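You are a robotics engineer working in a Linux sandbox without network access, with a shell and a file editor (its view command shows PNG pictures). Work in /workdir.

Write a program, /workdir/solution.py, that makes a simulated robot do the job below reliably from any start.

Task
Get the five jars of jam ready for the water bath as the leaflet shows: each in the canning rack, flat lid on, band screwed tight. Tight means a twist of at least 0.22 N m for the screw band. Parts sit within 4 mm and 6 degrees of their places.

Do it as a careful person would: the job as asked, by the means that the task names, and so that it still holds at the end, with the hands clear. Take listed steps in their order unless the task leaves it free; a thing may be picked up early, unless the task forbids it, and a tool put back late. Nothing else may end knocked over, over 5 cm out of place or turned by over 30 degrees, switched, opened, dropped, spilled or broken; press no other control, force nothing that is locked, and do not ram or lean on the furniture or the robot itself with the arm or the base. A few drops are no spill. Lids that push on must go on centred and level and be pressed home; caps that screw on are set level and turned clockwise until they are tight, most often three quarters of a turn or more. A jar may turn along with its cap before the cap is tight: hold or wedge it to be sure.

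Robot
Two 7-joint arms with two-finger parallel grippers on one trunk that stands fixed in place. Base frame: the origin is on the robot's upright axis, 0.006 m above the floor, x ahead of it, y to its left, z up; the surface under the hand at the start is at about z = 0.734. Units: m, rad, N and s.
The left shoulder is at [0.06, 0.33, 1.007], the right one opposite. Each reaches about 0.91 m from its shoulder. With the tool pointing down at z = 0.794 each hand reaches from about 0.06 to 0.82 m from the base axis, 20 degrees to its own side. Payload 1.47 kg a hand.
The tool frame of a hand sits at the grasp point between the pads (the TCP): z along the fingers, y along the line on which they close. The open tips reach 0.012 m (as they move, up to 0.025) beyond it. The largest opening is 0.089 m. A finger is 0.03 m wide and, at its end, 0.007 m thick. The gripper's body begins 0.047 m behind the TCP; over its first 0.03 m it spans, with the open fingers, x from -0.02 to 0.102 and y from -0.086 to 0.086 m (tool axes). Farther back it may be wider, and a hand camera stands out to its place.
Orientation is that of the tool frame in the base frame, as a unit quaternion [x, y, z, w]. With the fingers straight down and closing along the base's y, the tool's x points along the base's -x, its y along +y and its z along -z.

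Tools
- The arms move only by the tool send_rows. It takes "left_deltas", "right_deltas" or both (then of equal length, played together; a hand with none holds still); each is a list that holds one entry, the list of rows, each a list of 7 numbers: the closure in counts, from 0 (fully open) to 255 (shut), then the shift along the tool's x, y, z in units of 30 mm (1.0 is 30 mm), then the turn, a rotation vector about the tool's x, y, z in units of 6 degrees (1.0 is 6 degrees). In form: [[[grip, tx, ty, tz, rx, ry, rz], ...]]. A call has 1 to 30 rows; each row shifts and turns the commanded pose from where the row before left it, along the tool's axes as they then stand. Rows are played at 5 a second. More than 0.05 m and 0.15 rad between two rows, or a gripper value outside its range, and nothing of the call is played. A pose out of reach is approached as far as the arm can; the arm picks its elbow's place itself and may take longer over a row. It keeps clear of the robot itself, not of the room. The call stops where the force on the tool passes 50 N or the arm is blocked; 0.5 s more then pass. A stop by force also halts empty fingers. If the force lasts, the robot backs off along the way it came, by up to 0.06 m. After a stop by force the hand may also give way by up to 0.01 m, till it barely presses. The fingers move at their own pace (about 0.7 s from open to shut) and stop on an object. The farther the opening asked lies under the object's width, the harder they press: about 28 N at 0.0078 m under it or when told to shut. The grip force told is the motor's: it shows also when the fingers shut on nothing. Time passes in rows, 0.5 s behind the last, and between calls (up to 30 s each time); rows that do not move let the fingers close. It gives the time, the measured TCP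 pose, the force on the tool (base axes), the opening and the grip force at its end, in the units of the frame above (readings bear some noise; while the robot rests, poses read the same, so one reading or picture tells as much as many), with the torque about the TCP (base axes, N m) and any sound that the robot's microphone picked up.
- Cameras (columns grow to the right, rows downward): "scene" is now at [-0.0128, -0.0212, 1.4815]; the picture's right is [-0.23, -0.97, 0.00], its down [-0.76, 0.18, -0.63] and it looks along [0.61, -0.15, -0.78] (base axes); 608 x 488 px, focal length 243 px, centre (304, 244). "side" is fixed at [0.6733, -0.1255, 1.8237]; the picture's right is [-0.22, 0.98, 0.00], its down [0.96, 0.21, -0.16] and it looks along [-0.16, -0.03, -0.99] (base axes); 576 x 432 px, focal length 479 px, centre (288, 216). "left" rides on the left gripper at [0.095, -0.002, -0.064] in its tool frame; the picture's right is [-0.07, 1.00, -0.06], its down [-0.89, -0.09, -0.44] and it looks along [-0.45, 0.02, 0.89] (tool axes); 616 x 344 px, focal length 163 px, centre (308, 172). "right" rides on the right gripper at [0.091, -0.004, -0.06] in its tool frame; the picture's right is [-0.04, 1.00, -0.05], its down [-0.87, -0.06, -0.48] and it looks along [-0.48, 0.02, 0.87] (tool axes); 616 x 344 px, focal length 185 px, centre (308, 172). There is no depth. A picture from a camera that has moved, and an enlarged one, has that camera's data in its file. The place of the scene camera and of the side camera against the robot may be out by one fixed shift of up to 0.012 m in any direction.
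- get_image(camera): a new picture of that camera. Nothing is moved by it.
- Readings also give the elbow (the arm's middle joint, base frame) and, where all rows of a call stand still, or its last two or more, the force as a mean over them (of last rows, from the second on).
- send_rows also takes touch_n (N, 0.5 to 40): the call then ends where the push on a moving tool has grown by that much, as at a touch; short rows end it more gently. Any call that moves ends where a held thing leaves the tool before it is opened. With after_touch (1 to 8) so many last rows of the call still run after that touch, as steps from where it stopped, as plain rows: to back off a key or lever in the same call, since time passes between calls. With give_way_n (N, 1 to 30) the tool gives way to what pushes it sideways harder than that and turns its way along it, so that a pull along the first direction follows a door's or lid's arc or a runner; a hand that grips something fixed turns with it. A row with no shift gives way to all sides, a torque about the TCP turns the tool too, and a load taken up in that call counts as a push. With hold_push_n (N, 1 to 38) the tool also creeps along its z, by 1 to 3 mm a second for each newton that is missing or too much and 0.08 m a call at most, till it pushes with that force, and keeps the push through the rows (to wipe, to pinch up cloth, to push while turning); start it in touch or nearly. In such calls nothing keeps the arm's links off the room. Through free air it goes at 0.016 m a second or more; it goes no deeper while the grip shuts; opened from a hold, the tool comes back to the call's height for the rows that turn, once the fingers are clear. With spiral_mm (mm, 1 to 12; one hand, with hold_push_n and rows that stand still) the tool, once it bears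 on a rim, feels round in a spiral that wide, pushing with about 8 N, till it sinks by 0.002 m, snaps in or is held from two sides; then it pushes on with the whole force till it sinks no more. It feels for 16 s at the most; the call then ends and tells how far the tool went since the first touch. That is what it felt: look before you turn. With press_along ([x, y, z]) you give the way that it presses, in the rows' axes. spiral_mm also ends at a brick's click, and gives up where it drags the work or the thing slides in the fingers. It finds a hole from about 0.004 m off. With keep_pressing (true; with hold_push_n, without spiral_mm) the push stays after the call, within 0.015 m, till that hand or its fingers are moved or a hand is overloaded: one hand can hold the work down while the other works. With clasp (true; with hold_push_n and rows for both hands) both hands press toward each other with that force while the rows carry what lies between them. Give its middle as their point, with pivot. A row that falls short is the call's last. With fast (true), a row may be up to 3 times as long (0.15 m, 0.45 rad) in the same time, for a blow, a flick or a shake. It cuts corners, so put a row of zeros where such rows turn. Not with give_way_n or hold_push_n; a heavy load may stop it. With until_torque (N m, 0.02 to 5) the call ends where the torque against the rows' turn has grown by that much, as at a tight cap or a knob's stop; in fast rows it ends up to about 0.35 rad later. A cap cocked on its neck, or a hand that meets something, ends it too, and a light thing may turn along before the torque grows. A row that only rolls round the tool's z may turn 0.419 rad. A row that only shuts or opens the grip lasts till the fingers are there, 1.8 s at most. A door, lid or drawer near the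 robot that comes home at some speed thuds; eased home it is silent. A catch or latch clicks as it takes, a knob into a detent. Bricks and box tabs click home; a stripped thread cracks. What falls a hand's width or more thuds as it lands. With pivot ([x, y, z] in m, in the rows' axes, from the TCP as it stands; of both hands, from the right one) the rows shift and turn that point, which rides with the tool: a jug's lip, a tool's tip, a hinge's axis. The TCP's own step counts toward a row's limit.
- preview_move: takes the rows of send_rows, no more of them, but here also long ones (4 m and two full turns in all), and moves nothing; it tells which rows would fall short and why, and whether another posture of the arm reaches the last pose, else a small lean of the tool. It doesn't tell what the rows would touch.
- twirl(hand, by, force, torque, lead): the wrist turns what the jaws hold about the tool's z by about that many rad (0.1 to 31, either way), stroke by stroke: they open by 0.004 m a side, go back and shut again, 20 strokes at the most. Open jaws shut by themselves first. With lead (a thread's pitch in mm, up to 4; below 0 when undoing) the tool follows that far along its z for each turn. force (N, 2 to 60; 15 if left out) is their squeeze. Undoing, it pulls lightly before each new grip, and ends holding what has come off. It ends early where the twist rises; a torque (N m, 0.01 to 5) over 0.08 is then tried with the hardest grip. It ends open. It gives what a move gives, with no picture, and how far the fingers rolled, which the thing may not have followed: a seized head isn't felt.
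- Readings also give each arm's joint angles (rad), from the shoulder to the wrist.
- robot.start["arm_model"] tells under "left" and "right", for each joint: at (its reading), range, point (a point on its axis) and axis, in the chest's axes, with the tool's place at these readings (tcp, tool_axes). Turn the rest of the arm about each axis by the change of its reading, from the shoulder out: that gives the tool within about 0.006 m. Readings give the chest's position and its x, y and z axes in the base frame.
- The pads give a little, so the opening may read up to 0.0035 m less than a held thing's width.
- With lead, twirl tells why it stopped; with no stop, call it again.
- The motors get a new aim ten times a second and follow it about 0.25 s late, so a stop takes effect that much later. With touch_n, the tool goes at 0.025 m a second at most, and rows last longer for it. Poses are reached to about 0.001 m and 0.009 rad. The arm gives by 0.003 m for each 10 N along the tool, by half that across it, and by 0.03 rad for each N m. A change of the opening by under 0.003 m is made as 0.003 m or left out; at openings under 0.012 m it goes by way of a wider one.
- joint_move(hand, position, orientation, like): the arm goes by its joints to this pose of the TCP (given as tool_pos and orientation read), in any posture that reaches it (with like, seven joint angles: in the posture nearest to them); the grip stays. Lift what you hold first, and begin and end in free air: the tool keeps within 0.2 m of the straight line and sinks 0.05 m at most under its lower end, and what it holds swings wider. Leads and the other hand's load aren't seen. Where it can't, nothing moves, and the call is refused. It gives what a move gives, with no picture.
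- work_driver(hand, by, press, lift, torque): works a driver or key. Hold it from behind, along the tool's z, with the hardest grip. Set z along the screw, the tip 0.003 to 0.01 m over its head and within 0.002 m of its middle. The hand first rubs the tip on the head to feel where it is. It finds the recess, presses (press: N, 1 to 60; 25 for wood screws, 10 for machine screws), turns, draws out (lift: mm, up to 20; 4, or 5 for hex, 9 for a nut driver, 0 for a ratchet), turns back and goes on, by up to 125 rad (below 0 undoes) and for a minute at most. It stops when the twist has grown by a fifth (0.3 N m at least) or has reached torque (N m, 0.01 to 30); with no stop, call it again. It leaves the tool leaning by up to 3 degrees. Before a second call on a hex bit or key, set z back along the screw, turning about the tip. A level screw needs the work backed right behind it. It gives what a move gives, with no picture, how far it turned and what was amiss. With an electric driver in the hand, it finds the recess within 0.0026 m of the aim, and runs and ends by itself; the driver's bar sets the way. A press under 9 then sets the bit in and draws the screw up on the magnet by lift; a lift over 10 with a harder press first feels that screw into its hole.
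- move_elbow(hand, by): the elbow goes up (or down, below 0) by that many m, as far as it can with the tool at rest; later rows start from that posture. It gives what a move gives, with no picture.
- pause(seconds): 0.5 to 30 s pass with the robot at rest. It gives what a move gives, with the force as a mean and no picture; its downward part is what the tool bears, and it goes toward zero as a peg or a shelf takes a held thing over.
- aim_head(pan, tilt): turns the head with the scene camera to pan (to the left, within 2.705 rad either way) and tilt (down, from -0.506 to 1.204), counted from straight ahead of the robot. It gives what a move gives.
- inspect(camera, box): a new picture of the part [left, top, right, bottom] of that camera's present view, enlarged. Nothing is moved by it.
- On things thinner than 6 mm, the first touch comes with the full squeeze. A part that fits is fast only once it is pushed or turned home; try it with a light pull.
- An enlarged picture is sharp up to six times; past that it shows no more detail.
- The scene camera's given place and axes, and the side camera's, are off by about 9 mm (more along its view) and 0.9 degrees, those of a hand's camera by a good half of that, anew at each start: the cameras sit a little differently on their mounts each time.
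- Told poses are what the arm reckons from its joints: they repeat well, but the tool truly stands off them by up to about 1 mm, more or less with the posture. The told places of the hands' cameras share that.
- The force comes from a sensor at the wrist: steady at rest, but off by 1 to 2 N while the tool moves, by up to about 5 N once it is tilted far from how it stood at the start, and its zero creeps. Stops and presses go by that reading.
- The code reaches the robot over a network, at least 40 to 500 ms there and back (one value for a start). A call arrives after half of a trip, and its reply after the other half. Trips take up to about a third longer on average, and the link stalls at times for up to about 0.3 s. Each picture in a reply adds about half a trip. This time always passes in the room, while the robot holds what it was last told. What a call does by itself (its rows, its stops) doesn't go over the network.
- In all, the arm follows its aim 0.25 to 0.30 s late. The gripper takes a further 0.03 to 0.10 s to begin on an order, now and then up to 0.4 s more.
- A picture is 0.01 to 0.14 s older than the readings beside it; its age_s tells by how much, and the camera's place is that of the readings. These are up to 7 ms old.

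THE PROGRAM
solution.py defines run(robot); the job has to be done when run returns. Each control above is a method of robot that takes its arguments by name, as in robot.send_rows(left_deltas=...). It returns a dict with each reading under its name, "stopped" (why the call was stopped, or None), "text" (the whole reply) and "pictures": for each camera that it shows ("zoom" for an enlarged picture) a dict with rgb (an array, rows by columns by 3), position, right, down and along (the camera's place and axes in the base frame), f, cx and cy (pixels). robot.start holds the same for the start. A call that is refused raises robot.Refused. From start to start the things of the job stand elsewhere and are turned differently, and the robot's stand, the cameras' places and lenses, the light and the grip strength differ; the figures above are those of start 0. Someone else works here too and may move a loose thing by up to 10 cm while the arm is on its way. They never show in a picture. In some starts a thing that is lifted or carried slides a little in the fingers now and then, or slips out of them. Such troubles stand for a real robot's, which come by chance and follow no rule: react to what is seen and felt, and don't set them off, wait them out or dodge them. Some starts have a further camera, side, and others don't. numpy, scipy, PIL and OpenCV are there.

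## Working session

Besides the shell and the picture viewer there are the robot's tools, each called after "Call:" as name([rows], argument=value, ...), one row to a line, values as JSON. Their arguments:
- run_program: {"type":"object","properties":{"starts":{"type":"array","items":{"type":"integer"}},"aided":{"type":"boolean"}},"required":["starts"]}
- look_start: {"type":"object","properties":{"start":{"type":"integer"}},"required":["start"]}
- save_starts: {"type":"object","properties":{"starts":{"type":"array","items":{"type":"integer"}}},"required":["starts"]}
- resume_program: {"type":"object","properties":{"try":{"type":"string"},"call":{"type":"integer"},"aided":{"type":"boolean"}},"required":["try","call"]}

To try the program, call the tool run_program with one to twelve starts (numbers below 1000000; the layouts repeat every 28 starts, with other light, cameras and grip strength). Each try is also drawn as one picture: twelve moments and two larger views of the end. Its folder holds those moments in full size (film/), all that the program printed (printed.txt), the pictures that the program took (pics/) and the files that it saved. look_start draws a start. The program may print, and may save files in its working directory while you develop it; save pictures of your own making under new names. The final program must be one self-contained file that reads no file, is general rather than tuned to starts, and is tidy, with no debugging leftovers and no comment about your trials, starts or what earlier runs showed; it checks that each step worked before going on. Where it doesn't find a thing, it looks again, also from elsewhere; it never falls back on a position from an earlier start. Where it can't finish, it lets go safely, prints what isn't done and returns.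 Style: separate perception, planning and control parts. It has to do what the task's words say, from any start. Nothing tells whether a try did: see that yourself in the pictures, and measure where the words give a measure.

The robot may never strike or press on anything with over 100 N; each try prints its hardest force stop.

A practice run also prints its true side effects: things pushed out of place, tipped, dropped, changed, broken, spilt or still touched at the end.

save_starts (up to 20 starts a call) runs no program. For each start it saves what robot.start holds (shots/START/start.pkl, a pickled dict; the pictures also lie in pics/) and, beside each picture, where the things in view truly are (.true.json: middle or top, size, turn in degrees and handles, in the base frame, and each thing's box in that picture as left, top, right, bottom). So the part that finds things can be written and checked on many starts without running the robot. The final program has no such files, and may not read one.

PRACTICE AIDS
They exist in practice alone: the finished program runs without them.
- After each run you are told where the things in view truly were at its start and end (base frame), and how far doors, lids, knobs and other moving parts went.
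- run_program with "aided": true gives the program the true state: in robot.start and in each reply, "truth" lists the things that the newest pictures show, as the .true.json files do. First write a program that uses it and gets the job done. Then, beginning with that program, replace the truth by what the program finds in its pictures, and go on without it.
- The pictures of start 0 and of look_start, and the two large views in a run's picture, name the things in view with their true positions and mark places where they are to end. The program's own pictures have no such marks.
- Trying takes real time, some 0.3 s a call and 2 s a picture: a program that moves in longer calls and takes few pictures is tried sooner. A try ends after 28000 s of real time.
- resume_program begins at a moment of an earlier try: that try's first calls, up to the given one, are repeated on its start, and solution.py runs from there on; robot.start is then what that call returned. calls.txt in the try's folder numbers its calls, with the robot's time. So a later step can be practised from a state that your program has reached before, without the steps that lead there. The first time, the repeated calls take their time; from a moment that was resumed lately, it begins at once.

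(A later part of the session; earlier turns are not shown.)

```bash
cd /workdir && ls dev; cat dev/x_dither.py; grep -h ' X\| D ' runs/024*/trace.txt | head -60 | cut -c1-220
```

```text
ab.py
base.py
cal.pkl
e1.py
e2.py
e3.py
e4.py
e5.py
e6.py
e7.py
e8.py
ed.py
fits.pkl
grid.py
harness.py
jam.py
lib.py
lidyaw.py
press.py
qstat.py
r1.py
rackmove.py
show.py
slides.py
sol.py
steps.py
strokes.py
t.py
t_cand.py
t_fit.py
t_held.py
t_leaf.py
t_map.py
t_plan.py
t_rack.py
t_ref.py
t_res.py
t_ring.py
t_ring2.py
t_stereo.py
t_survey.py
t_twist.py
t_twist2.py
total.py
v1.py
v2.py
v3.py
x_ab.py
x_bypass.py
x_clean.py
x_dither.py
x_jars.py
x_top.py
x_torque.py
yaws.py

COUNT_DO = 2
def _open_rings(self, kind, _o=Job.open_rings):
    return _o(self, kind) if sum(kind in r for r in self.rings) < COUNT_DO else []
Job.open_rings = _open_rings
def _rel(arm, at):
    rep = arm.robot.inspect(camera=arm.hand, box=[200, 60, 420, 320]); o = []
    for k in ('screw band', 'canning jar'):
        ts = [t for t in rep['truth'] if t['name'] == k and level_distance(t['centre'], at) < 0.03]
        o.append(ts[0]['yaw'] if ts else np.nan)
    return (o[1] - o[0]) % 360
def _dither(grip, top, a0, a1, n, tilt, side):
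    k = np.arange(1, n + 1); fade = np.minimum(1, np.minimum(k, n - k) / 2)[:, None]
    ways = heading(k * np.pi / 3) * fade
    return Pose(top + side * ways, turn(tilt * ways)) @ grip.swung(top, -np.linspace(a0, a1, n + 1)[1:]).shifted(-top)
_count = [0]
def _twist(self, arm, band, grip):
    top = band.top; r0 = _rel(arm, top)
    def state(z): return '%d:%.0f' % (100 * (arm.load(top) - z)[1, 2], (_rel(arm, top) - r0 + 180) % 360 - 180)
    def take(pose):
        arm.grip(2 * band.radius + SNUG); arm.settle(pose); z = arm.load(top); arm.grip(0.0); return z
    names = ['tilt', 'side', 'push', 'rev', 'plain', 'pull']
    first = int(abs(top[0]) * 1e5) % 6
    for trial in range(12):
        name, out = names[(first + trial) % 6], []
        if trial:
            z = take(grip.swung(top, -TWIST_STROKE)); arm.swing(top, -TWIST_STROKE, 0.05, rest=0); out.append('R' + state(z))
            z = take(grip); arm.swing(top, TWIST_STROKE, 0.025, rest=0); out.append('F' + state(z))
        z = take(grip); arm.swing(top, 0.1, 0.025, rest=0); out.append('f' + state(z))
        if name == 'tilt': arm.follow(_dither(grip, top, 0.1, 0.3, 20, 0.02, 0.0), rest=0)
        if name == 'side': arm.follow(_dither(grip, top, 0.1, 0.3, 20, 0.0, 0.0013), rest=0)
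        if name == 'plain': arm.follow(_dither(grip, top, 0.1, 0.3, 20, 0.0, 0.0), rest=0)
        if name == 'push': arm.follow(_dither(grip, top, 0.1, 0.3, 20, 0.0, 0.0), rest=0, **arm.pressing(9.0))
        if name == 'pull': arm.follow(_dither(grip, top, 0.1, 0.3, 20, 0.0, 0.0).shifted(0.002 * UP), rest=0)
        if name == 'rev': arm.follow(grip.swung(top, -np.interp(np.arange(1, 21), [0, 3, 9, 12, 20], [0.1, 0.05, 0.18, 0.13, 0.3])), rest=0)
        out.append('V' + state(z))
        _p('   X', trial, name, *out)
    arm.grip(2 * band.radius + SNUG)
    return 0.3
Job.twist = _twist
Job.report = lambda self: None
   X 0 push f40:0 V31:1
   X 1 rev R-33:0 F38:0 f43:0 V42:0
   X 2 plain R-33:0 F35:0 f33:0 V32:1
   X 3 pull R-37:0 F36:1 f34:0 V28:0
   X 4 tilt R-34:0 F33:6 f33:6 V26:6
   X 5 side R-5:-9 F34:-1 f24:-1 V28:-1
   X 6 push R-3:-15 F30:-2 f34:-1 V41:0
   X 7 rev R-3:-8 F32:-1 f33:-1 V35:-1
   X 8 plain R1:-10 F16:-2 f14:-1 V29:-2
   X 9 pull R-5:-16 F30:-2 f29:-1 V28:-1
   X 10 tilt R-5:-16 F32:-2 f31:-1 V27:-1
   X 11 side R-6:-14 F31:-1 f30:-1 V9:-1
   X 0 rev f28:0 V41:0
   X 0 push f14:6 V53:9
   X 1 rev R-7:-8 F19:9 f40:9 V40:9
   X 2 plain R-4:1 F38:9 f40:9 V44:10
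   X 3 pull R-5:0 F39:9 f45:9 V38:9
   X 4 tilt R0:-7 F6:10 f29:14 V37:17
   X 5 side R0:3 F37:10 f38:9 V43:10
   X 6 push R-4:-3 F32:9 f31:9 V46:9
   X 7 rev R-1:-4 F38:10 f31:14 V32:15
   X 8 plain R-22:13 F40:16 f36:16 V36:16
   X 9 pull R-35:16 F39:16 f35:17 V29:16
   X 10 tilt R-16:16 F32:16 f31:16 V30:17
   X 11 side R-30:16 F32:17 f33:17 V35:17
   X 0 pull f17:0 V38:3
   X 1 tilt R-28:1 F28:1 f45:1 V37:1
   X 2 side R-32:2 F29:1 f34:1 V30:2
   X 3 push R-37:2 F36:1 f34:1 V29:2
   X 4 rev R-41:2 F24:1 f39:2 V37:2
   X 5 plain R-37:2 F35:1 f37:2 V37:2
   X 6 pull R-28:2 F34:2 f33:2 V29:3
   X 7 tilt R-29:2 F33:2 f37:2 V30:2
   X 8 side R-3:2 F16:2 f17:2 V15:2
   X 9 push R-26:2 F24:2 f24:2 V32:3
   X 10 rev R-31:2 F29:2 f27:2 V32:2
   X 11 plain R-35:2 F25:3 f26:2 V29:2
   X 0 plain f8:6 V4:17
   X 1 pull R-1:0 F1:17 f3:22 V6:33
   X 2 tilt R3:17 F8:33 f29:38 V29:43
   X 3 side R-1:34 F25:38 f26:38 V29:38
   X 4 push R-26:37 F27:37 f28:38 V10:38
   X 5 rev R-30:37 F26:38 f25:38 V29:38
   X 6 plain R-32:38 F36:38 f29:38 V30:38
   X 7 pull R-31:38 F27:38 f24:38 V22:38
   X 8 tilt R-31:39 F19:38 f28:39 V19:38
   X 9 side R-26:38 F21:39 f24:39 V20:38
   X 10 push R-30:38 F23:38 f26:39 V29:38
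   X 11 rev R-24:39 F25:38 f24:38 V20:38
   X 0 rev f28:0 V35:-1
   X 1 plain R-36:0 F30:-1 f36:0 V31:0
   X 2 pull R-3:-4 F30:-2 f33:-1 V27:-1
   X 3 tilt R-2:-10 F27:-1 f33:-1 V13:-1
   X 4 side R0:-17 F13:-2 f37:-1 V32:-1
   X 5 push R0:-15 F35:-1 f29:-1 V8:-1
   X 6 rev R-1:-18 F13:-3 f27:-1 V25:-1
   X 7 plain R0:-17 F26:-2 f10:-1 V10:-1
   X 8 pull R-1:-10 F28:-2 f31:-2 V23:-1
   X 9 tilt R-2:-11 F29:-2 f26:-1 V22:-2
   X 10 side R0:-17 F17:-2 f31:-2 V26:-2
```

```bash
cd /workdir && cat > dev/ab2.py <<'E'
import re,glob,numpy as np,collections
S=collections.defaultdict(list); rings=[]
for d in sorted(glob.glob('/workdir/runs/031*')):
    for l in open(d+'/trace.txt'):
        m=re.match(r'\s+X (\d) (\S+) (\S+) cop.*?\| (.*)',l)
        if not m: continue
        st=[tuple(map(int,x)) for x in re.findall(r'from (-?\d+): T (-?\d+) (-?\d+) r (-?\d+)',l)]
        if m[1]=='0': rings.append([])
        rings[-1].append(((float(m[2]),float(m[3])),st))
for r in rings:
    for s,st in r:
        if st[0][0]<=1: S[s].append((st[0][3]>=3, max(x[3] for x in st)>=3, max(max(x[1:3]) for x in st), max(x[3] for x in st)))
for s,v in sorted(S.items()):
    v=np.array(v,float); print(s,len(v),'B1 %.2f B12 %.2f Tmax %.0f  relB %.1f'%(*v[:,:3].mean(0), v[v[:,1]>0,3].mean()))
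# stroke-level transitions
c=collections.Counter()
for r in rings:
    for s,st in r:
        if st[0][0]<=1 and st[1][0]<=1: c[(st[0][3]>=3,st[1][3]>=3)]+=1
print(c)
E
python dev/ab2.py; grep -n "class Twist" -A 200 src/3_model.py | sed -n 1,30p; grep -n "def twists" -B3 -A 75 src/3_model.py
```

```text
(-0.009, 0.012) 18 B1 0.72 B12 0.89 Tmax 32  relB 4.8
(-0.007, 0.016) 23 B1 0.43 B12 0.57 Tmax 36  relB 5.4
(0.0, 0.012) 15 B1 0.27 B12 0.27 Tmax 35  relB 4.8
(0.0, 0.018) 16 B1 0.44 B12 0.50 Tmax 36  relB 4.6
(0.007, 0.016) 21 B1 0.62 B12 0.71 Tmax 36  relB 5.1
(0.009, 0.012) 19 B1 0.47 B12 0.58 Tmax 35  relB 5.8
Counter({(False, False): 45, (True, True): 34, (False, True): 11, (True, False): 10})
195:class Twist:
196-    """Where the turning hand holds a band while the other one presses on the lid."""
197-    hand: str
198-    grip: Pose
199-    ready: Pose
200-    approach: Pose
201-    press: Pose
202-    posture: np.ndarray
203-
204-    def shifted(self, shift):
205-        poses = (self.grip, self.ready, self.approach, self.press)
206-        return Twist(self.hand, *(pose.shifted(shift) for pose in poses), self.posture)
207-
208-
209-class Planner:
210-    def __init__(self, kinematics, cameras):
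211-        self.kinematics, self.cameras = kinematics, cameras
212-
213-    def shape(self, hand, part, spare):
214-        return Shape(self.cameras[hand], 2 * part.radius, 2 * part.radius + spare)
215-
216-    def rate(self, hand, poses, shape, obstacles):
217-        """The cost of working at each pose, coming from above, and the wrist's roll there."""
218-        height = obstacles.rack.table + CARRY_HEIGHT
219-        angles, cost = self.kinematics[hand].solve(poses.shifted(np.outer(height - poses.p[:, 2], UP)))
220-        fit = np.isfinite(cost)
221-        if fit.any():
222-            cost[fit] += obstacles.cost(poses[fit], shape)
223-        return cost, angles[:, 6]
224-
266-            raise Mishap(f"the {hand} hand has no room to turn the band")
267-        return start, angle
268-
269:    def twists(self, band, obstacles):
270-        """The ways to tighten a band with two hands, the best first."""
271-        options = []
272-        for hand, lean, slope, skew in product(HANDS, *np.radians([[16, 23, 30], [24, 30, 36], [0, -10, 10]])):
273-            other = OTHER[hand]
274-            turner, presser = self.shape(hand, band, SNUG), Shape(self.cameras[other], PRESS_OPENING, PRESS_OPENING)
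275-            hold = hold_at(band, -lean, DEPTHS["band"][0] * band.scale).swung(UP, skew)
276-            R = pointing(np.pi / 2 - slope)
277-            touch = Pose(-UP * LID_RECESS * band.scale - R @ [-PAD_HALF_WIDTH, 0, tip_length(PRESS_OPENING)], R)
278-            gap = min(turner.distance((hold.swung(UP, swing).inverse() @ touch).apply(presser.points))
279-                      for swing in (-TWIST_STROKE / 2, TWIST_STROKE / 2))
280-            if gap < 0:
281-                continue
282-            grips = around(band, hold, YAWS + TWIST_STROKE / 2)
283-            ways_in = [around(band, touch.shifted(-back * X + up * UP))
284-                       for back, up in ((0.10, 0.08), (0.04, 0.02), (0.0, 0.0))]
285-            cost = (obstacles.cost(ways_in[-1], presser) + penalty(gap, 0.0, 0.006)
286-                    + penalty(-SIDE[other] * np.sin(YAWS), 0.3, 0.9) + lean + 3 * slope + 2 * abs(skew))
287-            for poses in (grips, grips.swung(band.top, -TWIST_STROKE)):
288-                cost += self.kinematics[hand].solve(poses.shifted(HOVER * UP))[1] + obstacles.cost(poses, turner)
289-            for poses in ways_in[::-2]:
290-                angles, strain = self.kinematics[other].solve(poses, self.kinematics[other].elbow_up(poses, 0.9))
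291-                cost += strain + penalty(angles[:, 5], 0.4, 0.9)
292-            options += [(cost[k], Twist(hand, grips[k], *(poses[k] for poses in ways_in), angles[k]))
293-                        for k in np.flatnonzero(np.isfinite(cost))]
294-        return [twist for _, twist in sorted(options, key=lambda option: option[0])]
295-
296-    def detour(self, hand, start, goal, obstacles):
297-        """The postures, if any, that an arm must pass between two postures in free air to keep clear of things."""
298-        kinematics, skin = self.kinematics[hand], Shape(self.cameras[hand], 0.05, 0.08).points
299-
300-        def is_clear(postures, margin):
301-            poses = kinematics.forward(np.vstack([np.linspace(a, b, 15) for a, b in zip(postures, postures[1:])]))[0]
302-            room = obstacles.to_leaflet(poses.apply(skin)).min(1) if obstacles else np.ones(2)
303-            heights = poses.p[:, 2]
304-            return heights.min() > heights[[0, -1]].min() - 0.008 and room.min() > min(*room[[0, -1]], margin) - 0.003
305-
306-        for margin in (0.03, 0.015):
307-            if is_clear([start, goal], margin):
308-                return []
309-            for back, up, shares in product(np.arange(5) * 0.04, (0.02, 0.05, 0.09), ([0.5], [0.1], [0.9], [0.1, 0.9])):
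310-                near = start + np.outer(shares, goal - start)
311-                detour, cost = kinematics.solve(kinematics.forward(near)[0].shifted(up * UP - back * X), near)
312-                if np.isfinite(cost).all() and is_clear([start, *detour, goal], margin):
313-                    return detour
314-        raise NoWay(f"there is no clear way for the {hand} hand")
315-
316-    def lookouts(self, hand, point, obstacles, attitudes):
317-        """Poses in reach from which the hand's camera sees the point, turned and tilted as asked."""
318-        kinematics, shape = self.kinematics[hand], Shape(self.cameras[hand], 0.05, 0.089)
319-        outward = about(UP, azimuth(point - kinematics.shoulder))
320-        for yaw, back, aside in attitudes:
321-            R = outward @ turn([aside, -back, 0.0]) @ about(UP, yaw) @ pointing(0.0)
322-            place = point - 0.12 * R[:, 2] - 0.03 * R[:, 0]
323-            place[2] = obstacles.rack.table + CARRY_HEIGHT
324-            poses = Pose(place - np.outer(np.arange(0, 0.16, 0.01), outward[:, 0]), R)
325-            good = (kinematics.solve(poses)[1] < 1.5) & (obstacles.clearance(poses.apply(shape.points)) > 0.025)
326-            if good.any():
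327-                yield poses[good.argmax()]
328-
329-    def side_lookouts(self, hand, pose, obstacles):
330-        """The pose rolled so that the hand's camera looks from another side, if there is room for that."""
331-        (angles,), _ = self.kinematics[hand].solve(pose[None])
332-        for change in np.array([-0.9, 0.9, -0.5, 0.5]) * np.copysign(1.0, angles[6]):
333-            rolled = Pose(pose.p, pose.R @ about(UP, change * self.kinematics[hand].roll_sign))
334-            room = obstacles.clearance(rolled[None].apply(Shape(self.cameras[hand], 0.05, 0.089).points))
335-            if abs(angles[6] + change) < 2.7 and room[0] > 0.02:
336-                return [rolled]
337-        return []
338-
339-    def park(self, hand):
340-        """High and to its own side, out of the head camera's way."""
341-        return Pose(np.array([0.33, 0.38 * SIDE[hand], 1.12]), about(UP, -0.5 * SIDE[hand]) @ pointing(0.0))
```

```bash
cd /workdir && cat > dev/ab3.py <<'E'
import re,glob,numpy as np
np.set_printoptions(precision=2,suppress=True,linewidth=200)
g=lambda l,k:np.array(eval(re.search(k+r'\s*(\[[^\]]*,[^\]]*\])',l)[1]))
rows=[]
for d in sorted(glob.glob('/workdir/runs/031*')):
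    strokes=[];prev=None;top=None
    for l in open(d+'/trace.txt'):
        l=l.replace('np.float64','')
        if 'fit tighten>look' in l:
            top=np.fromstring(re.search(r'band \[([^\]]*)\]',l)[1],sep=' '); m=re.search(r'ERR \[([^\]]*)\]',l); top=(top-np.fromstring(m[1],sep=' '))/1000
        if l.startswith('#') and 'OTHER' in l and 'tighten>' in l:
            o,gf=map(float,re.search(r' o (\S+) (\S+)',l).groups())
            e=dict(p=np.array(eval(re.search(r'(\[[^\]]*,[^\]]*\])',l)[1])),F=g(l,' F'),T=g(l,' T'),OF=g(l,'OTHER F'),OT=g(l.split('OTHER')[1],' T'),o=o,gf=gf,k=l.split()[3],R=np.fromstring(re.search(r' R \[([^\]]*)\]',l)[1],sep=' '))
            if e['k']=='tighten>grip' and gf>15: strokes.append([prev,e])
            elif e['k']=='tighten>swing' and strokes: strokes[-1].append(e)
            if gf<5: prev=e
        m=re.match(r'\s+X (\d) (\S+) (\S+) cop (\S+) (\S+)',l)
        if m:
            st=[tuple(map(int,x)) for x in re.findall(r'from (-?\d+): T (-?\d+) (-?\d+) r (-?\d+)',l)]
            if len(strokes)==2:
              for s,x in zip(strokes,st):
                if x[0]>1 or s[0] is None: continue
                z=s[0]; f={}
                for n,e in zip('gab',s[1:4]):
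                    F=e['F']-z['F']; M=e['T']-z['T']+np.cross(e['p']-top,F)
                    f.update({n+'Fxy':np.hypot(*F[:2]),n+'Fz':F[2],n+'Mxy':np.hypot(*M[:2]),n+'Mz':M[2],n+'PMz':(e['OT']-z['OT'])[2],n+'PFxy':np.hypot(*(e['OF']-z['OF'])[:2]),n+'PFz':(e['OF']-z['OF'])[2],n+'dz':1000*(e['p']-z['p'])[2],n+'gf':e['gf'],n+'roll':abs(e['R'][1])})
                f['PF0']=np.hypot(*z['OF'][:2]); f['PFz0']=z['OF'][2]; f['off']=abs(float(m[4])); f['lat']=abs(float(m[5])); f['h']=1000*(s[1]['p']-top)[2]; f['lean']=z['R'][0]
                rows.append((x[3]>=3,f))
            strokes=[]
B=np.array([r[0] for r in rows]); print(len(B),B.mean())
for k in rows[0][1]:
    v=np.array([r[1][k] for r in rows]); print('%-6s A %.3f B %.3f  z %.1f'%(k,v[~B].mean(),v[B].mean(),(v[B].mean()-v[~B].mean())/v.std()/np.sqrt(1/B.sum()+1/(~B).sum())))
E
python dev/ab3.py
```

```text
225 0.5022222222222222
gFxy   A 2.220 B 2.467  z 2.1
gFz    A 0.896 B 0.780  z -1.1
gMxy   A 0.094 B 0.096  z 0.3
gMz    A 0.027 B 0.054  z 0.9
gPMz   A 0.000 B -0.005  z -1.2
gPFxy  A 0.433 B 0.517  z 1.5
gPFz   A 0.101 B 0.053  z -1.0
gdz    A 0.440 B 0.504  z 0.9
ggf    A 25.468 B 25.170  z -0.7
groll  A 0.155 B 0.151  z -0.2
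aFxy   A 2.489 B 2.723  z 1.5
aFz    A 0.865 B 0.735  z -1.1
aMxy   A 0.099 B 0.085  z -1.4
aMz    A 0.298 B 0.342  z 0.8
aPMz   A -0.135 B -0.130  z 0.7
aPFxy  A 1.053 B 0.820  z -2.4
aPFz   A 0.026 B -0.000  z -0.4
adz    A 0.321 B 0.410  z 1.3
agf    A 25.050 B 24.913  z -0.3
aroll  A 0.166 B 0.151  z -0.9
bFxy   A 2.651 B 2.734  z 0.6
bFz    A 1.017 B 0.919  z -0.7
bMxy   A 0.103 B 0.086  z -1.0
bMz    A 0.316 B 0.305  z -0.3
bPMz   A -0.141 B -0.145  z -0.5
bPFxy  A 1.454 B 1.208  z -2.1
bPFz   A 0.015 B 0.060  z 0.6
bdz    A 0.278 B 0.323  z 0.7
bgf    A 24.602 B 24.270  z -0.7
broll  A 0.159 B 0.144  z -1.0
PF0    A 3.024 B 2.837  z -1.6
PFz0   A 32.151 B 32.350  z 0.6
off    A 4.938 B 6.628  z 3.7
lat    A 0.732 B 0.938  z 2.2
h      A 7.394 B 8.685  z 1.3
lean   A -20.288 B -20.688  z -0.8
```

```bash
cd /workdir && cat src/0_common.py; ls runs/031_start0/film | head -20
```

```text
"""Get five jars of jam ready for the water bath.

The steps follow the leaflet: every jar into a ring of the rack, a flat lid on
every jar, then a band screwed tight on every jar. For the final twist one hand
holds the lid down, so that the jar cannot turn along, while the other turns.

Parts of the file: geometry, perception, planning, control, the job.
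"""
from dataclasses import dataclass, replace
from itertools import chain, product

import cv2
import numpy as np
from scipy import ndimage
from scipy.optimize import least_squares, linear_sum_assignment
from scipy.spatial import cKDTree
from scipy.spatial.transform import Rotation

# =============================================================================
# Geometry
# =============================================================================

HANDS = ("left", "right")
SIDE = {"left": 1.0, "right": -1.0}
OTHER = {"left": "right", "right": "left"}
X, Y, UP = np.eye(3)
COUNT = 5

# Shapes of the kit in m. All share one scale factor, measured on the rack.
PLATE_RADIUS = 0.1095
PLATE_THICKNESS = 0.007
HOLE_RADII = 0.0231 + 0.01385 * np.arange(6)
HOLES_PER_CIRCLE = 30
HOLE_PHASE = np.radians(-3.0)
RING_CIRCLE = 0.0714
RING_RADIUS = 0.032
RING_HEIGHT = 0.028
KNOB_RADIUS = 0.011
KNOB_HEIGHT = 0.045
BOARD_THICKNESS = 0.008
PEG_HEIGHT = 0.0115
LEAFLET_LEAN = 0.5
LEAFLET_SIZE = (0.42, 0.31)
RADIUS = {"jar": 0.0273, "lid": 0.0247, "band": 0.0278}
HEIGHT = {"jar": 0.0645, "lid": 0.0039, "band": 0.0147}
JAR_PROFILE = [(0.025, 0.0), (0.0273, 0.014), (0.0273, 0.04)]
LID_RECESS = 0.0015

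TRUNK_RADIUS = 0.19
PAD_HALF_WIDTH = 0.016
TURN_STEP = 0.14
CARRY_HEIGHT = 0.17
HOVER = 0.03
PRESS_OPENING = 0.018
TWIST_STROKE = 0.3


class Mishap(Exception):
    """A step didn't work out as planned."""


class NoWay(Mishap):
    """A hand can't get to where it was to go."""


def unit(vector):
    return np.asarray(vector, float) / max(np.linalg.norm(vector), 1e-12)


def wrap(angle):
    return (angle + np.pi) % (2 * np.pi) - np.pi


def azimuth(vector):
    return np.arctan2(vector[1], vector[0])


def heading(angle):
    """Level unit vectors for one or more azimuths."""
    return np.stack([np.cos(angle), np.sin(angle), np.zeros_like(angle)], -1)


def turn(vectors):
    """Rotation matrices for one or more rotation vectors."""
    vectors = np.asarray(vectors, float)
    if vectors.ndim == 1:
        return cv2.Rodrigues(vectors)[0]
    return Rotation.from_rotvec(vectors.reshape(-1, 3)).as_matrix().reshape(*vectors.shape, 3)


def rotvec(matrices):
    return Rotation.from_matrix(matrices.reshape(-1, 3, 3)).as_rotvec().reshape(matrices.shape[:-1])


def about(axis, angles):
    return turn(np.multiply.outer(angles, axis))


def tilt_to(axis):
    """The shortest rotation that takes the vertical to the axis."""
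    normal = np.array([-axis[1], axis[0], 0.0])
    angle = np.arctan2(np.linalg.norm(normal), axis[2])
    return turn(unit(normal if normal.any() else X) * angle)


def level_distance(a, b):
    return float(np.hypot(a[0] - b[0], a[1] - b[1]))


@dataclass
class Pose:
    """A frame, or an array of frames: the origin p, and the axes as the columns of R."""
    p: np.ndarray
    R: np.ndarray

    def __post_init__(self):
        shape = np.broadcast_shapes(np.shape(self.p), self.R.shape[:-1])
        self.p, self.R = np.broadcast_to(self.p, shape), np.broadcast_to(self.R, shape + (3,))

    def __getitem__(self, index):
        return Pose(self.p[index], self.R[index])

    def __len__(self):
        return len(self.p)

    def __matmul__(self, other):
        return Pose(self.p + (self.R @ other.p[..., None])[..., 0], self.R @ other.R)

    @classmethod
    def join(cls, poses):
        return cls(np.vstack([pose.p for pose in poses]), np.vstack([pose.R.reshape(-1, 3, 3) for pose in poses]))

    def inverse(self):
        back = self.R.swapaxes(-1, -2)
        return Pose(-(back @ self.p[..., None])[..., 0], back)

    def apply(self, points):
        origin = self.p if self.p.ndim == 1 or np.ndim(points) == 1 else self.p[..., None, :]
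        return np.asarray(points) @ self.R.swapaxes(-1, -2) + origin

    def shifted(self, shift):
        return Pose(self.p + shift, self.R)

    def swung(self, centre, angles):
        """This frame turned about the vertical through the centre."""
        return Pose(centre, about(UP, angles)) @ self.shifted(-centre)


@dataclass(eq=False)
class Part:
    """A jar, lid or band: the middle of its top and its axis (foot to top)."""
    kind: str
    top: np.ndarray
    axis: np.ndarray
    scale: float
    score: float = 0.0
    failures: int = 0

    @property
    def radius(self):
        return RADIUS[self.kind] * self.scale

    @property
    def height(self):
        return HEIGHT[self.kind] * self.scale

    @property
    def middle(self):
        return self.top - self.axis * self.height / 2

    @property
    def tilt(self):
        return float(np.arccos(np.clip(self.axis[2], -1.0, 1.0)))

    @property
    def frame(self):
        return Pose(self.top, tilt_to(self.axis))

    def moved(self, pose):
        return replace(self, top=pose.apply(self.top), axis=pose.R @ self.axis)


@dataclass
class Rack:
    """The rack: the middle of its plate's top and the azimuth of ring 0."""
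    centre: np.ndarray
    yaw: float
    scale: float

    @property
    def table(self):
        return self.centre[2] - PLATE_THICKNESS * self.scale

    def covers(self, place):
        return level_distance(place, self.centre) < PLATE_RADIUS * self.scale

    def seat(self, ring):
        """The point of the plate under the middle of a ring."""
        return self.centre + RING_CIRCLE * self.scale * heading(self.yaw + 2 * np.pi * ring / COUNT)

    def holes(self):
        steps = np.arange(HOLES_PER_CIRCLE) + 0.5 * np.arange(len(HOLE_RADII))[:, None]
        ways = heading(self.yaw + HOLE_PHASE + 2 * np.pi * steps / HOLES_PER_CIRCLE)
        return self.centre + self.scale * (HOLE_RADII[:, None, None] * ways).reshape(-1, 3)

00_0s.png
01_47s.png
02_94s.png
03_154s.png
04_241s.png
05_369s.png
06_507s.png
07_668s.png
08_824s.png
09_1017s.png
10_1251s.png
11_1514s.png
```

View /workdir/runs/031_start0/film.png

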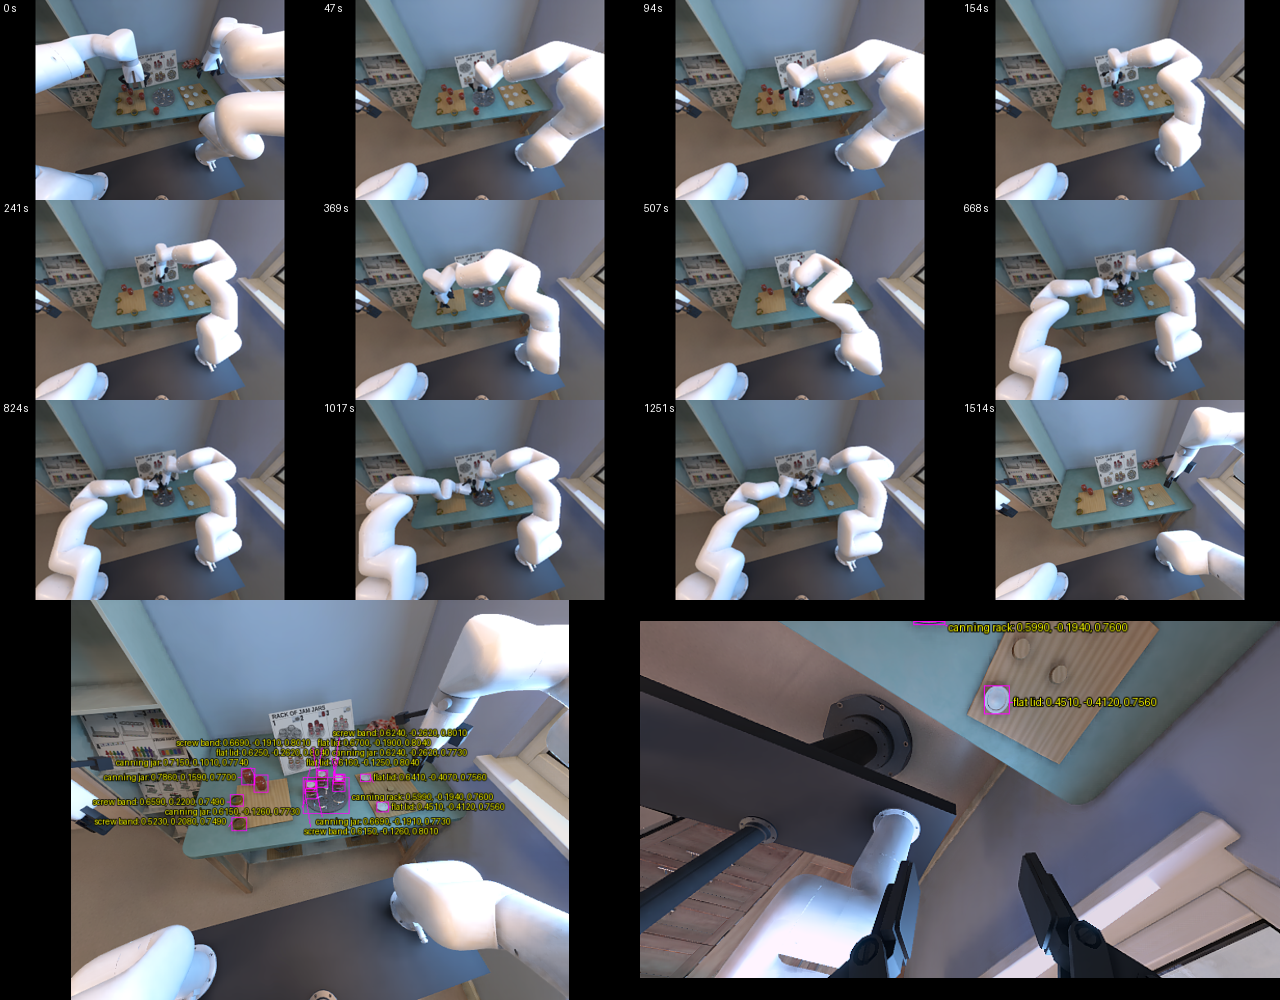

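```bash
cd /workdir && cat dev/lidyaw.py; cat dev/yaws.py; cat dev/x_clean.py; python dev/lidyaw.py 021 | tail -70
```

```text
import pickle,sys,numpy as np
for r in sys.argv[1:]:
    C=pickle.load(open(f'/workdir/runs/{r}/checks.pkl','rb'))
    rows={}
    for c in C:
        p=c['part'][2]
        if p['kind']!='band' or not any(k in c['at'] for k in ('regrip','confirm','tighten')): continue
        o=[]
        for k in ('screw band','flat lid','canning jar'):
            ts=[t for t in c['truth'] if t['name']==k and np.hypot(*(np.array(t['centre'])-p['top'])[:2])<.02]
            o.append(ts[0] if ts else None)
        if None in o: continue
        key=tuple(np.round(p['top'][:2],1)) if not rows else min(rows,key=lambda k:np.hypot(*(np.array(k)-p['top'][:2])))
        if np.hypot(*(np.array(key)-p['top'][:2]))>.02: key=tuple(p['top'][:2])
        b,l,j=o
        rows.setdefault(key,[]).append('%s b%d l%d j%d (j-b %d, j-l %d) zb-zj %.1f zl-zj %.1f dl %s db %s'%(c['at'][:16],b['yaw'],l['yaw'],j['yaw'],(j['yaw']-b['yaw'])%360,(j['yaw']-l['yaw'])%360,1000*(b['centre'][2]-j['centre'][2]),1000*(l['centre'][2]-j['centre'][2]),np.round(1000*(np.array(l['centre'])-j['centre'])[:2],1),np.round(1000*(np.array(b['centre'])-j['centre'])[:2],1)))
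    for k,v in rows.items():
        print(r,np.round(k,3)); print('   '+'\n   '.join(v))
print(o)
from lib import *
C=pickle.load(open(rundir(sys.argv[1])+'/checks.pkl','rb'))
for c in C:
    p=rich(c['part'])
    if p.kind=='band' and c['truth'] and any(k in c['at'] for k in sys.argv[2:] or ['tighten']):
        o=[]
        for k in ('screw band','flat lid','canning jar','canning rack'):
            ts=[t for t in c['truth'] if t['name']==k]
            t=min(ts,key=lambda t:level_distance(t['centre'],p.top)) if ts else None
            o.append((t['yaw'],t['centre']) if t else None)
        print(c['n'],c['at'][-28:],o, 'rel',(o[2][0]-o[0][0])%360 if o[2] else None)

def _yaws(self, arm, at):
    rep = arm.robot.inspect(camera=arm.hand, box=[250, 100, 370, 300]); o = []
    for k in ('screw band', 'flat lid', 'canning jar'):
        ts = [t for t in rep['truth'] if t['name'] == k and np.linalg.norm(t['centre'] - at) < 0.06]
        o.append(ts[0]['yaw'] if ts else np.nan)
    return o
def _meeting(self, hand):
    best = []
    other = OTHER[hand]; K = self.arms[other].kinematics
    for x, y, az, flip in product((0.42, 0.48), (0.0, 0.08, -0.08), np.radians([90, 75, 60, 45]), (0, 1)):
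        top = np.array([x, y, self.rack.table + 0.30])
        R = about(UP, -SIDE[other] * az) @ pointing(np.pi / 2) @ about(UP, np.pi)
        hold = Pose(top - UP * 0.046 * self.rack.scale - R[:, 2] * 0.004, R)
        poses = Pose.join([hold, hold.shifted(-R[:, 2] * 0.09)])
        for wrist in (0.9, -0.9, 1.5, -1.5):
            q, c = K.solve(poses, K.elbow_up(poses, wrist))
            best.append((c.sum() + 3 * np.abs(q[0] - q[1]).max(), len(best), top, poses, q[1]))
    return min(best)
def _work(self):
    self.park(*HANDS)
    for ring in RINGS_DO:
        band = replace(self.rings[ring]['band'], axis=UP)
        hold = hold_at(band, 0.0, 0.010 * band.scale)
        costs = {h: self.planner.rate(h, around(band, hold), self.planner.shape(h, band, SNUG), self.obstacles(band))[0].min() for h in HANDS}
        hand = min(costs, key=costs.get)
        if not np.isfinite(costs[hand]): _p('   SKIP', ring); continue
        c, _, top, poses, q = _meeting(self, hand)
        if not np.isfinite(c): _p('   SKIP meet', ring, hand); continue
        arm, holder = self.take_arm(hand), self.arms[OTHER[hand]]
        arm.grip(2 * band.radius + SNUG)
        g = self.planner.best_pose(hand, band, [(hold, 0.0)], SNUG, self.obstacles(band), arm.roll)
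        self.travel(arm, self.above(g)); arm.approach(g.shifted(0.03 * UP))
        f = self.check(arm, band); g = g.shifted(f.top - band.top)
        arm.settle(g.shifted(0.02 * UP)); arm.approach(g); arm.grip(0.0)
        arm.rise(self.rack.table + 0.25)
        up = Pose(top, about(UP, azimuth(poses[0].R[:, 2]) + SIDE[OTHER[hand]] * 0.5)) @ hold
        self.travel(arm, up); arm.settle(up)
        holder.grip(0.088); self.travel(holder, poses[1], q); holder.approach(poses[0]); holder.settle(poses[0]); holder.grip(0.0)
        for way, steps in PLAN:
            arm.grip(2 * band.radius + SNUG); arm.settle(up)
            z1, z2 = arm.load(top), holder.load(top)
            arm.grip(0.0)
            y0 = _yaws(self, arm, top); out = []
            for k in range(steps):
                arm.follow(up.swung(top, -way * 0.0175 * (k + 1))[None], rest=1)
                t1, t2 = (arm.load(top) - z1)[1, 2], (holder.load(top) - z2)[1, 2]
                y = _yaws(self, arm, top)
                a = np.degrees(rotvec(arm.pose.R @ up.R.T)[2])
                out.append('%.1f:%d/%d:%d' % (-a, 100 * t1, -100 * t2, np.nan_to_num((y[2] - y[0] - y0[2] + y0[0] + 180) % 360 - 180, nan=99)))
                if abs(t1) > 0.75: break
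            print('ring', ring, hand, 'way', way, 'rel', (y0[2] - y0[0]) % 360, ' '.join(out))
        holder.grip(0.088); holder.move(poses[1]); self.park(holder.hand)
        self.travel(arm, self.above(g)); arm.feel(g); arm.grip(2 * band.radius + SNUG); self.park(hand)
Job.work = _work
RINGS_DO = [4, 3, 2, 1, 0]
PLAN = [(1, 18), (-1, 18), (1, 26)]Traceback (most recent call last):
  File "/workdir/dev/lidyaw.py", line 3, in <module>
    C=pickle.load(open(f'/workdir/runs/{r}/checks.pkl','rb'))
                  ~~~~^^^^^^^^^^^^^^^^^^^^^^^^^^^^^^^^^^^^^^
FileNotFoundError: [Errno 2] No such file or directory: '/workdir/runs/021/checks.pkl'
```

```bash
cd /workdir && python dev/lidyaw.py 021_start13 | cut -c1-170 | tail -45; cat runs/022*/printed.txt | cut -c1-420 | head -24
```

```text
021_start13 [ 0.661 -0.198]
   screw>regrip>che b141 l92 j105 (j-b 324, j-l 13) zb-zj 28.0 zl-zj 30.0 dl [0. 0.] db [0. 0.]
   screw>regrip>che b-170 l-33 j-20 (j-b 150, j-l 13) zb-zj 26.0 zl-zj 30.0 dl [0. 0.] db [0. 0.]
   release>confirm> b45 l-178 j-165 (j-b 150, j-l 13) zb-zj 26.0 zl-zj 30.0 dl [0. 0.] db [0. 0.]
   tighten>look b45 l-178 j-165 (j-b 150, j-l 13) zb-zj 26.0 zl-zj 30.0 dl [0. 0.] db [0. 0.]
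   tighten>confirm> b26 l163 j176 (j-b 150, j-l 13) zb-zj 26.0 zl-zj 30.0 dl [-1.  0.] db [0. 0.]
021_start13 [ 0.638 -0.123]
   screw>regrip>che b-20 l-79 j93 (j-b 113, j-l 172) zb-zj 29.0 zl-zj 30.0 dl [0. 0.] db [0. 0.]
   screw>regrip>che b39 l177 j-11 (j-b 310, j-l 172) zb-zj 26.0 zl-zj 30.0 dl [-1.  0.] db [0. 0.]
   release>confirm> b-63 l76 j-112 (j-b 311, j-l 172) zb-zj 26.0 zl-zj 30.0 dl [0. 1.] db [0. 0.]
   tighten>look b-62 l76 j-111 (j-b 311, j-l 173) zb-zj 26.0 zl-zj 30.0 dl [0. 1.] db [0. 0.]
   tighten>confirm> b-95 l43 j-144 (j-b 311, j-l 173) zb-zj 26.0 zl-zj 30.0 dl [0. 1.] db [0. 0.]
021_start13 [ 0.596 -0.244]
   screw>regrip>che b-129 l65 j50 (j-b 179, j-l 345) zb-zj 29.0 zl-zj 30.0 dl [0. 0.] db [0. 0.]
   screw>regrip>che b-69 l-28 j-43 (j-b 26, j-l 345) zb-zj 26.0 zl-zj 30.0 dl [0. 0.] db [0. 0.]
   release>confirm> b158 l-160 j-176 (j-b 26, j-l 344) zb-zj 26.0 zl-zj 30.0 dl [-1.  0.] db [0. 0.]
   tighten>look b158 l-160 j-176 (j-b 26, j-l 344) zb-zj 26.0 zl-zj 30.0 dl [0. 0.] db [0. 0.]
   tighten>confirm> b139 l-179 j165 (j-b 26, j-l 344) zb-zj 26.0 zl-zj 30.0 dl [-1.  0.] db [0. 0.]
021_start13 [ 0.557 -0.124]
   screw>regrip>che b-41 l81 j10 (j-b 51, j-l 289) zb-zj 29.0 zl-zj 30.0 dl [0. 0.] db [0. 0.]
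   screw>regrip>che b12 l-23 j-94 (j-b 254, j-l 289) zb-zj 26.0 zl-zj 30.0 dl [0. 0.] db [0. 0.]
   release>confirm> b-77 l-111 j179 (j-b 256, j-l 290) zb-zj 26.0 zl-zj 30.0 dl [ 0. -1.] db [0. 0.]
   tighten>look b-76 l-111 j179 (j-b 255, j-l 290) zb-zj 26.0 zl-zj 30.0 dl [-1.  0.] db [0. 0.]
   tighten>confirm> b-97 l-131 j158 (j-b 255, j-l 289) zb-zj 26.0 zl-zj 30.0 dl [-1.  0.] db [0. 0.]
021_start13 [ 0.532 -0.197]
   screw>regrip>che b42 l-111 j-170 (j-b 148, j-l 301) zb-zj 31.0 zl-zj 30.0 dl [0. 0.] db [0. 0.]
   screw>regrip>che b-97 l-168 j133 (j-b 230, j-l 301) zb-zj 30.0 zl-zj 30.0 dl [0. 0.] db [0. 0.]
   screw>regrip>che b123 l137 j78 (j-b 315, j-l 301) zb-zj 29.0 zl-zj 30.0 dl [0. 0.] db [0. 0.]
   screw>regrip>che b-17 l107 j47 (j-b 64, j-l 300) zb-zj 28.0 zl-zj 30.0 dl [0. 0.] db [0. 0.]
   screw>regrip>che b-156 l97 j38 (j-b 194, j-l 301) zb-zj 27.0 zl-zj 30.0 dl [0. 0.] db [0. 0.]
   screw>regrip>che b65 l-37 j-96 (j-b 199, j-l 301) zb-zj 26.0 zl-zj 30.0 dl [0. 0.] db [0. 0.]
   release>confirm> b-70 l-171 j129 (j-b 199, j-l 300) zb-zj 26.0 zl-zj 30.0 dl [0. 0.] db [0. 0.]
   tighten>look b-70 l-171 j129 (j-b 199, j-l 300) zb-zj 26.0 zl-zj 30.0 dl [0. 0.] db [0. 0.]
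   tighten>confirm> b-107 l152 j92 (j-b 199, j-l 300) zb-zj 26.0 zl-zj 30.0 dl [ 0. -1.] db [0. 0.]
[{'name': 'screw band', 'centre': [0.598, -0.244, 0.803], 'size': [0.053, 0.053, 0.014], 'yaw': 139.0, 'tilt': 0, 'foot_top_z': [0.797, 0.81]}, {'name': 'flat lid', 'cent
resumed ['021_start13', 795]
ring 4 right way 1 rel 26.0 0.5:25/27:0 2.0:26/30:1 3.2:24/29:1 4.1:17/23:1 5.2:10/15:1 6.1:14/19:1 6.7:10/14:1 7.7:28/31:1 9.3:35/39:2 9.8:38/42:2 11.1:45/49:2 11.7:50/52:2 13.1:54/59:3 14.1:58/64:4 14.8:63/68:4 16.1:67/70:5 17.0:57/63:5 18.1:60/64:5
ring 4 right way -1 rel 31.0 -0.6:-11/-7:0 -1.4:-30/-30:0 -3.0:-23/-21:0 -4.4:-22/-20:0 -5.0:-22/-20:-1 -5.9:-12/-13:0 -7.1:-10/-11:0 -8.1:-14/-13:-1 -8.6:-23/-23:-1 -10.2:-37/-33:-1 -10.8:-39/-36:-1 -11.8:-49/-47:-2 -13.3:-32/-30:-3 -14.3:-25/-24:-4 -15.2:-12/-11:-5 -16.0:-9/-7:-6 -17.2:-5/-3:-7 -18.0:-3/-2:-8
ring 4 right way 1 rel 23.0 1.1:15/16:1 1.7:17/17:1 2.9:23/22:3 4.2:18/18:3 5.1:17/18:3 6.0:18/16:3 7.0:17/21:3 7.6:27/30:3 9.3:34/34:4 9.9:39/40:5 10.7:39/38:5 12.0:47/47:6 13.1:51/54:7 13.7:56/56:7 15.3:64/65:7 15.7:66/66:7 17.2:63/65:7 18.2:64/65:7 19.2:62/63:8 20.1:56/57:9 20.8:54/57:9 22.6:50/48:9 22.8:47/47:9 24.0:46/46:9 25.2:45/43:9 25.9:41/42:9
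solution.py:1793: RuntimeWarning: invalid value encountered in arcsin
  _p('#%d t%.0f' % (s.n, rep['time']), h[0], _stack(), n, o or '', rep[h + '_tool_pos'], 'F', rep[h + '_contact_force'], 'T', rep[h + '_torque'], 'R', np.degrees(np.arcsin(Rotation.from_quat(rep[h + '_orientation']).as_matrix()[2, :2])), 'o', rep[h + '_opening'], rep[h + '_grip_force'], 'q', np.array(rep[h + '_joint angles']),
ring 3 right way 1 rel 199.0 0.7:12/14:0 1.7:25/25:0 2.8:29/29:1 3.9:31/30:1 5.1:39/39:1 5.8:44/43:2 7.0:49/47:2 7.9:53/53:3 9.0:57/56:3 9.8:62/60:4 11.4:64/62:3 12.0:55/54:3 12.8:58/57:4 14.4:54/52:5 15.0:52/48:5 15.9:48/47:5 17.5:47/44:5 17.8:45/42:5
ring 3 right way -1 rel 203.0 -0.8:-25/-26:1 -1.4:-42/-43:0 -2.9:-41/-44:0 -4.2:-31/-34:0 -4.9:-38/-41:0 -6.2:-33/-34:0 -7.2:-31/-29:0 -7.8:-30/-33:0 -8.9:-28/-32:0 -10.2:-22/-26:0 -11.4:-14/-17:0 -11.8:-11/-14:0 -13.2:-13/-15:0 -13.8:-14/-16:0 -14.8:-27/-30:-1 -16.1:-37/-40:-1 -16.8:-43/-48:-1 -18.2:-38/-42:-2
ring 3 right way 1 rel 202.0 0.7:26/25:-1 2.2:13/14:-1 3.1:12/11:-1 3.7:13/13:-1 5.0:27/30:-1 5.8:39/41:-1 6.9:47/49:0 8.0:53/51:0 8.7:54/53:0 10.3:60/59:0 11.1:66/64:1 12.0:63/62:1 12.8:63/63:1 14.4:54/56:2 15.0:52/55:2 16.3:46/46:2 17.0:49/49:2 17.9:45/45:2 19.2:33/34:2 19.9:42/42:2 21.3:38/38:2 22.0:37/36:2 23.4:33/30:2 23.9:29/31:2 25.3:28/27:2 25.9:24/24:2
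ring 2 right way 1 rel 256.0 0.8:16/22:-1 2.0:21/24:0 2.8:27/32:1 4.0:32/34:2 5.0:34/37:3 6.0:33/34:3 7.0:28/33:3 8.1:27/30:3 9.3:23/28:3 9.9:17/20:3 11.1:17/19:3 12.1:14/17:3 12.8:23/27:3 13.9:28/33:4 14.7:37/41:4 16.0:44/48:5 17.0:47/49:4 17.8:51/53:5
ring 2 right way -1 rel 261.0 -0.6:-24/-21:0 -2.2:-10/-9:0 -2.8:-15/-13:0 -4.1:-13/-11:-1 -4.9:-15/-12:-1 -5.8:-31/-26:0 -6.9:-37/-34:-1 -8.0:-30/-27:-1 -9.1:-22/-20:-4 -10.4:-17/-17:-5 -10.8:-18/-17:-5 -12.3:-14/-13:-7 -13.2:-8/-9:-8 -14.1:-9/-9:-8 -14.9:-6/-2:-9 -15.8:-5/-3:-10 -17.6:-3/-2:-12 -17.9:-4/-2:-12
ring 2 right way 1 rel 249.0 0.9:3/3:1 2.0:2/1:2 2.9:2/2:3 3.9:8/6:3 5.2:8/7:4 5.8:11/9:5 7.1:12/10:5 7.9:12/13:5 9.0:17/19:7 9.7:16/18:7 11.1:23/21:8 12.1:27/25:8 13.0:29/28:8 13.7:31/32:9 15.0:36/36:10 16.0:43/41:10 17.0:45/46:11 18.1:53/50:12 18.8:52/50:12 19.7:56/56:13 21.1:60/59:13 22.2:65/65:14 23.1:63/61:13 24.4:63/61:13 24.8:60/58:13 26.7:53/51:15
ring 1 right way 1 rel 310.0 0.8:19/15:1 2.0:21/22:2 2.8:23/24:3 4.0:25/23:3 5.1:23/22:3 5.8:22/22:3 6.9:18/16:3 8.0:16/12:3 9.3:15/13:3 9.8:14/12:3 10.8:27/25:4 12.1:35/35:5 13.0:39/38:5 13.9:39/36:6 15.2:49/45:6 15.8:51/47:7 17.0:55/54:8 17.9:59/57:8
ring 1 right way -1 rel 318.0 -0.7:-16/-15:0 -1.9:-21/-24:0 -3.0:-15/-14:0 -4.4:-15/-15:0 -4.7:-11/-11:0 -6.1:-21/-20:-1 -6.6:-28/-30:-1 -8.0:-40/-41:-1 -8.9:-41/-44:-2 -10.3:-29/-30:-3 -11.4:-28/-27:-4 -12.0:-22/-22:-5 -13.3:-18/-21:-6 -13.7:-17/-19:-6 -15.0:-13/-15:-8 -16.2:-10/-13:-9 -17.0:-7/-9:-10 -18.0:-4/-6:-11
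ring 1 right way 1 rel 307.0 0.8:6/4:0 2.1:10/8:1 2.8:14/12:2 4.0:17/17:3 5.0:17/17:3 6.2:14/13:4 6.9:15/16:4 7.7:19/20:4 9.1:25/25:6 10.1:27/26:6 10.7:28/29:7 12.4:36/33:8 12.7:36/37:8 14.1:43/43:9 14.7:45/43:9 16.1:52/51:10 17.0:55/53:11 18.1:59/58:10 18.7:65/64:11 20.4:64/64:11 20.8:61/60:11 22.3:65/64:12 23.0:58/57:13 24.0:56/57:13 25.1:52/52:13 26.4:46/44:13
ring 0 right way 1 rel 150.0 0.8:19/20:1 1.8:22/22:2 2.9:26/25:3 4.0:28/33:4 5.1:39/44:5 6.0:40/44:5 6.8:44/45:6 8.4:40/41:6 8.7:37/37:6 10.1:34/31:6 11.1:31/29:6 12.1:28/28:6 13.4:27/24:6 13.9:24/22:6 15.3:18/14:6 16.1:13/12:6 16.7:15/14:6 18.1:24/24:6
ring 0 right way -1 rel 156.0 -1.1:-13/-14:1 -1.8:-17/-20:0 -2.8:-26/-34:0 -3.7:-32/-37:0 -5.1:-33/-40:-1 -6.3:-24/-30:-2 -6.8:-23/-28:-3 -8.1:-18/-24:-4 -9.0:-14/-21:-5 -10.2:-12/-14:-6 -10.9:-9/-11:-7 -12.4:-4/-7:-10 -13.0:-4/-5:-10 -14.0:-4/-5:-11 -14.8:-3/-8:-12 -16.3:-4/-7:-13 -17.2:-5/-7:-14 -17.9:-3/-8:-15
ring 0 right way 1 rel 141.0 0.9:1/1:0 2.0:3/2:1 2.9:4/2:2 4.2:4/3:3 4.7:2/3:4 6.2:5/6:5 7.0:7/8:6 7.9:10/10:7 8.7:12/14:8 10.1:11/11:8 11.0:14/16:8 12.1:18/19:9 12.8:19/20:10 14.4:25/27:11 15.0:23/23:12 16.1:31/28:13 16.7:34/33:13 18.1:39/41:14 18.8:42/44:15 20.1:49/49:15 20.8:49/52:15 21.8:53/54:15 23.1:63/62:16 24.0:62/64:17 25.0:61/61:17 26.1:63/64:17
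Ring 1 is ready; its band bore 0.37 N m.
Ring 2 is ready; its band bore 0.38 N m.
Ring 3 is ready; its band bore 0.43 N m.
Ring 4 is ready; its band bore 0.36 N m.
Not done: the band at ring 5 isn't surely tight; it bore 0.00 N m.
calls 1596 real 1234
```

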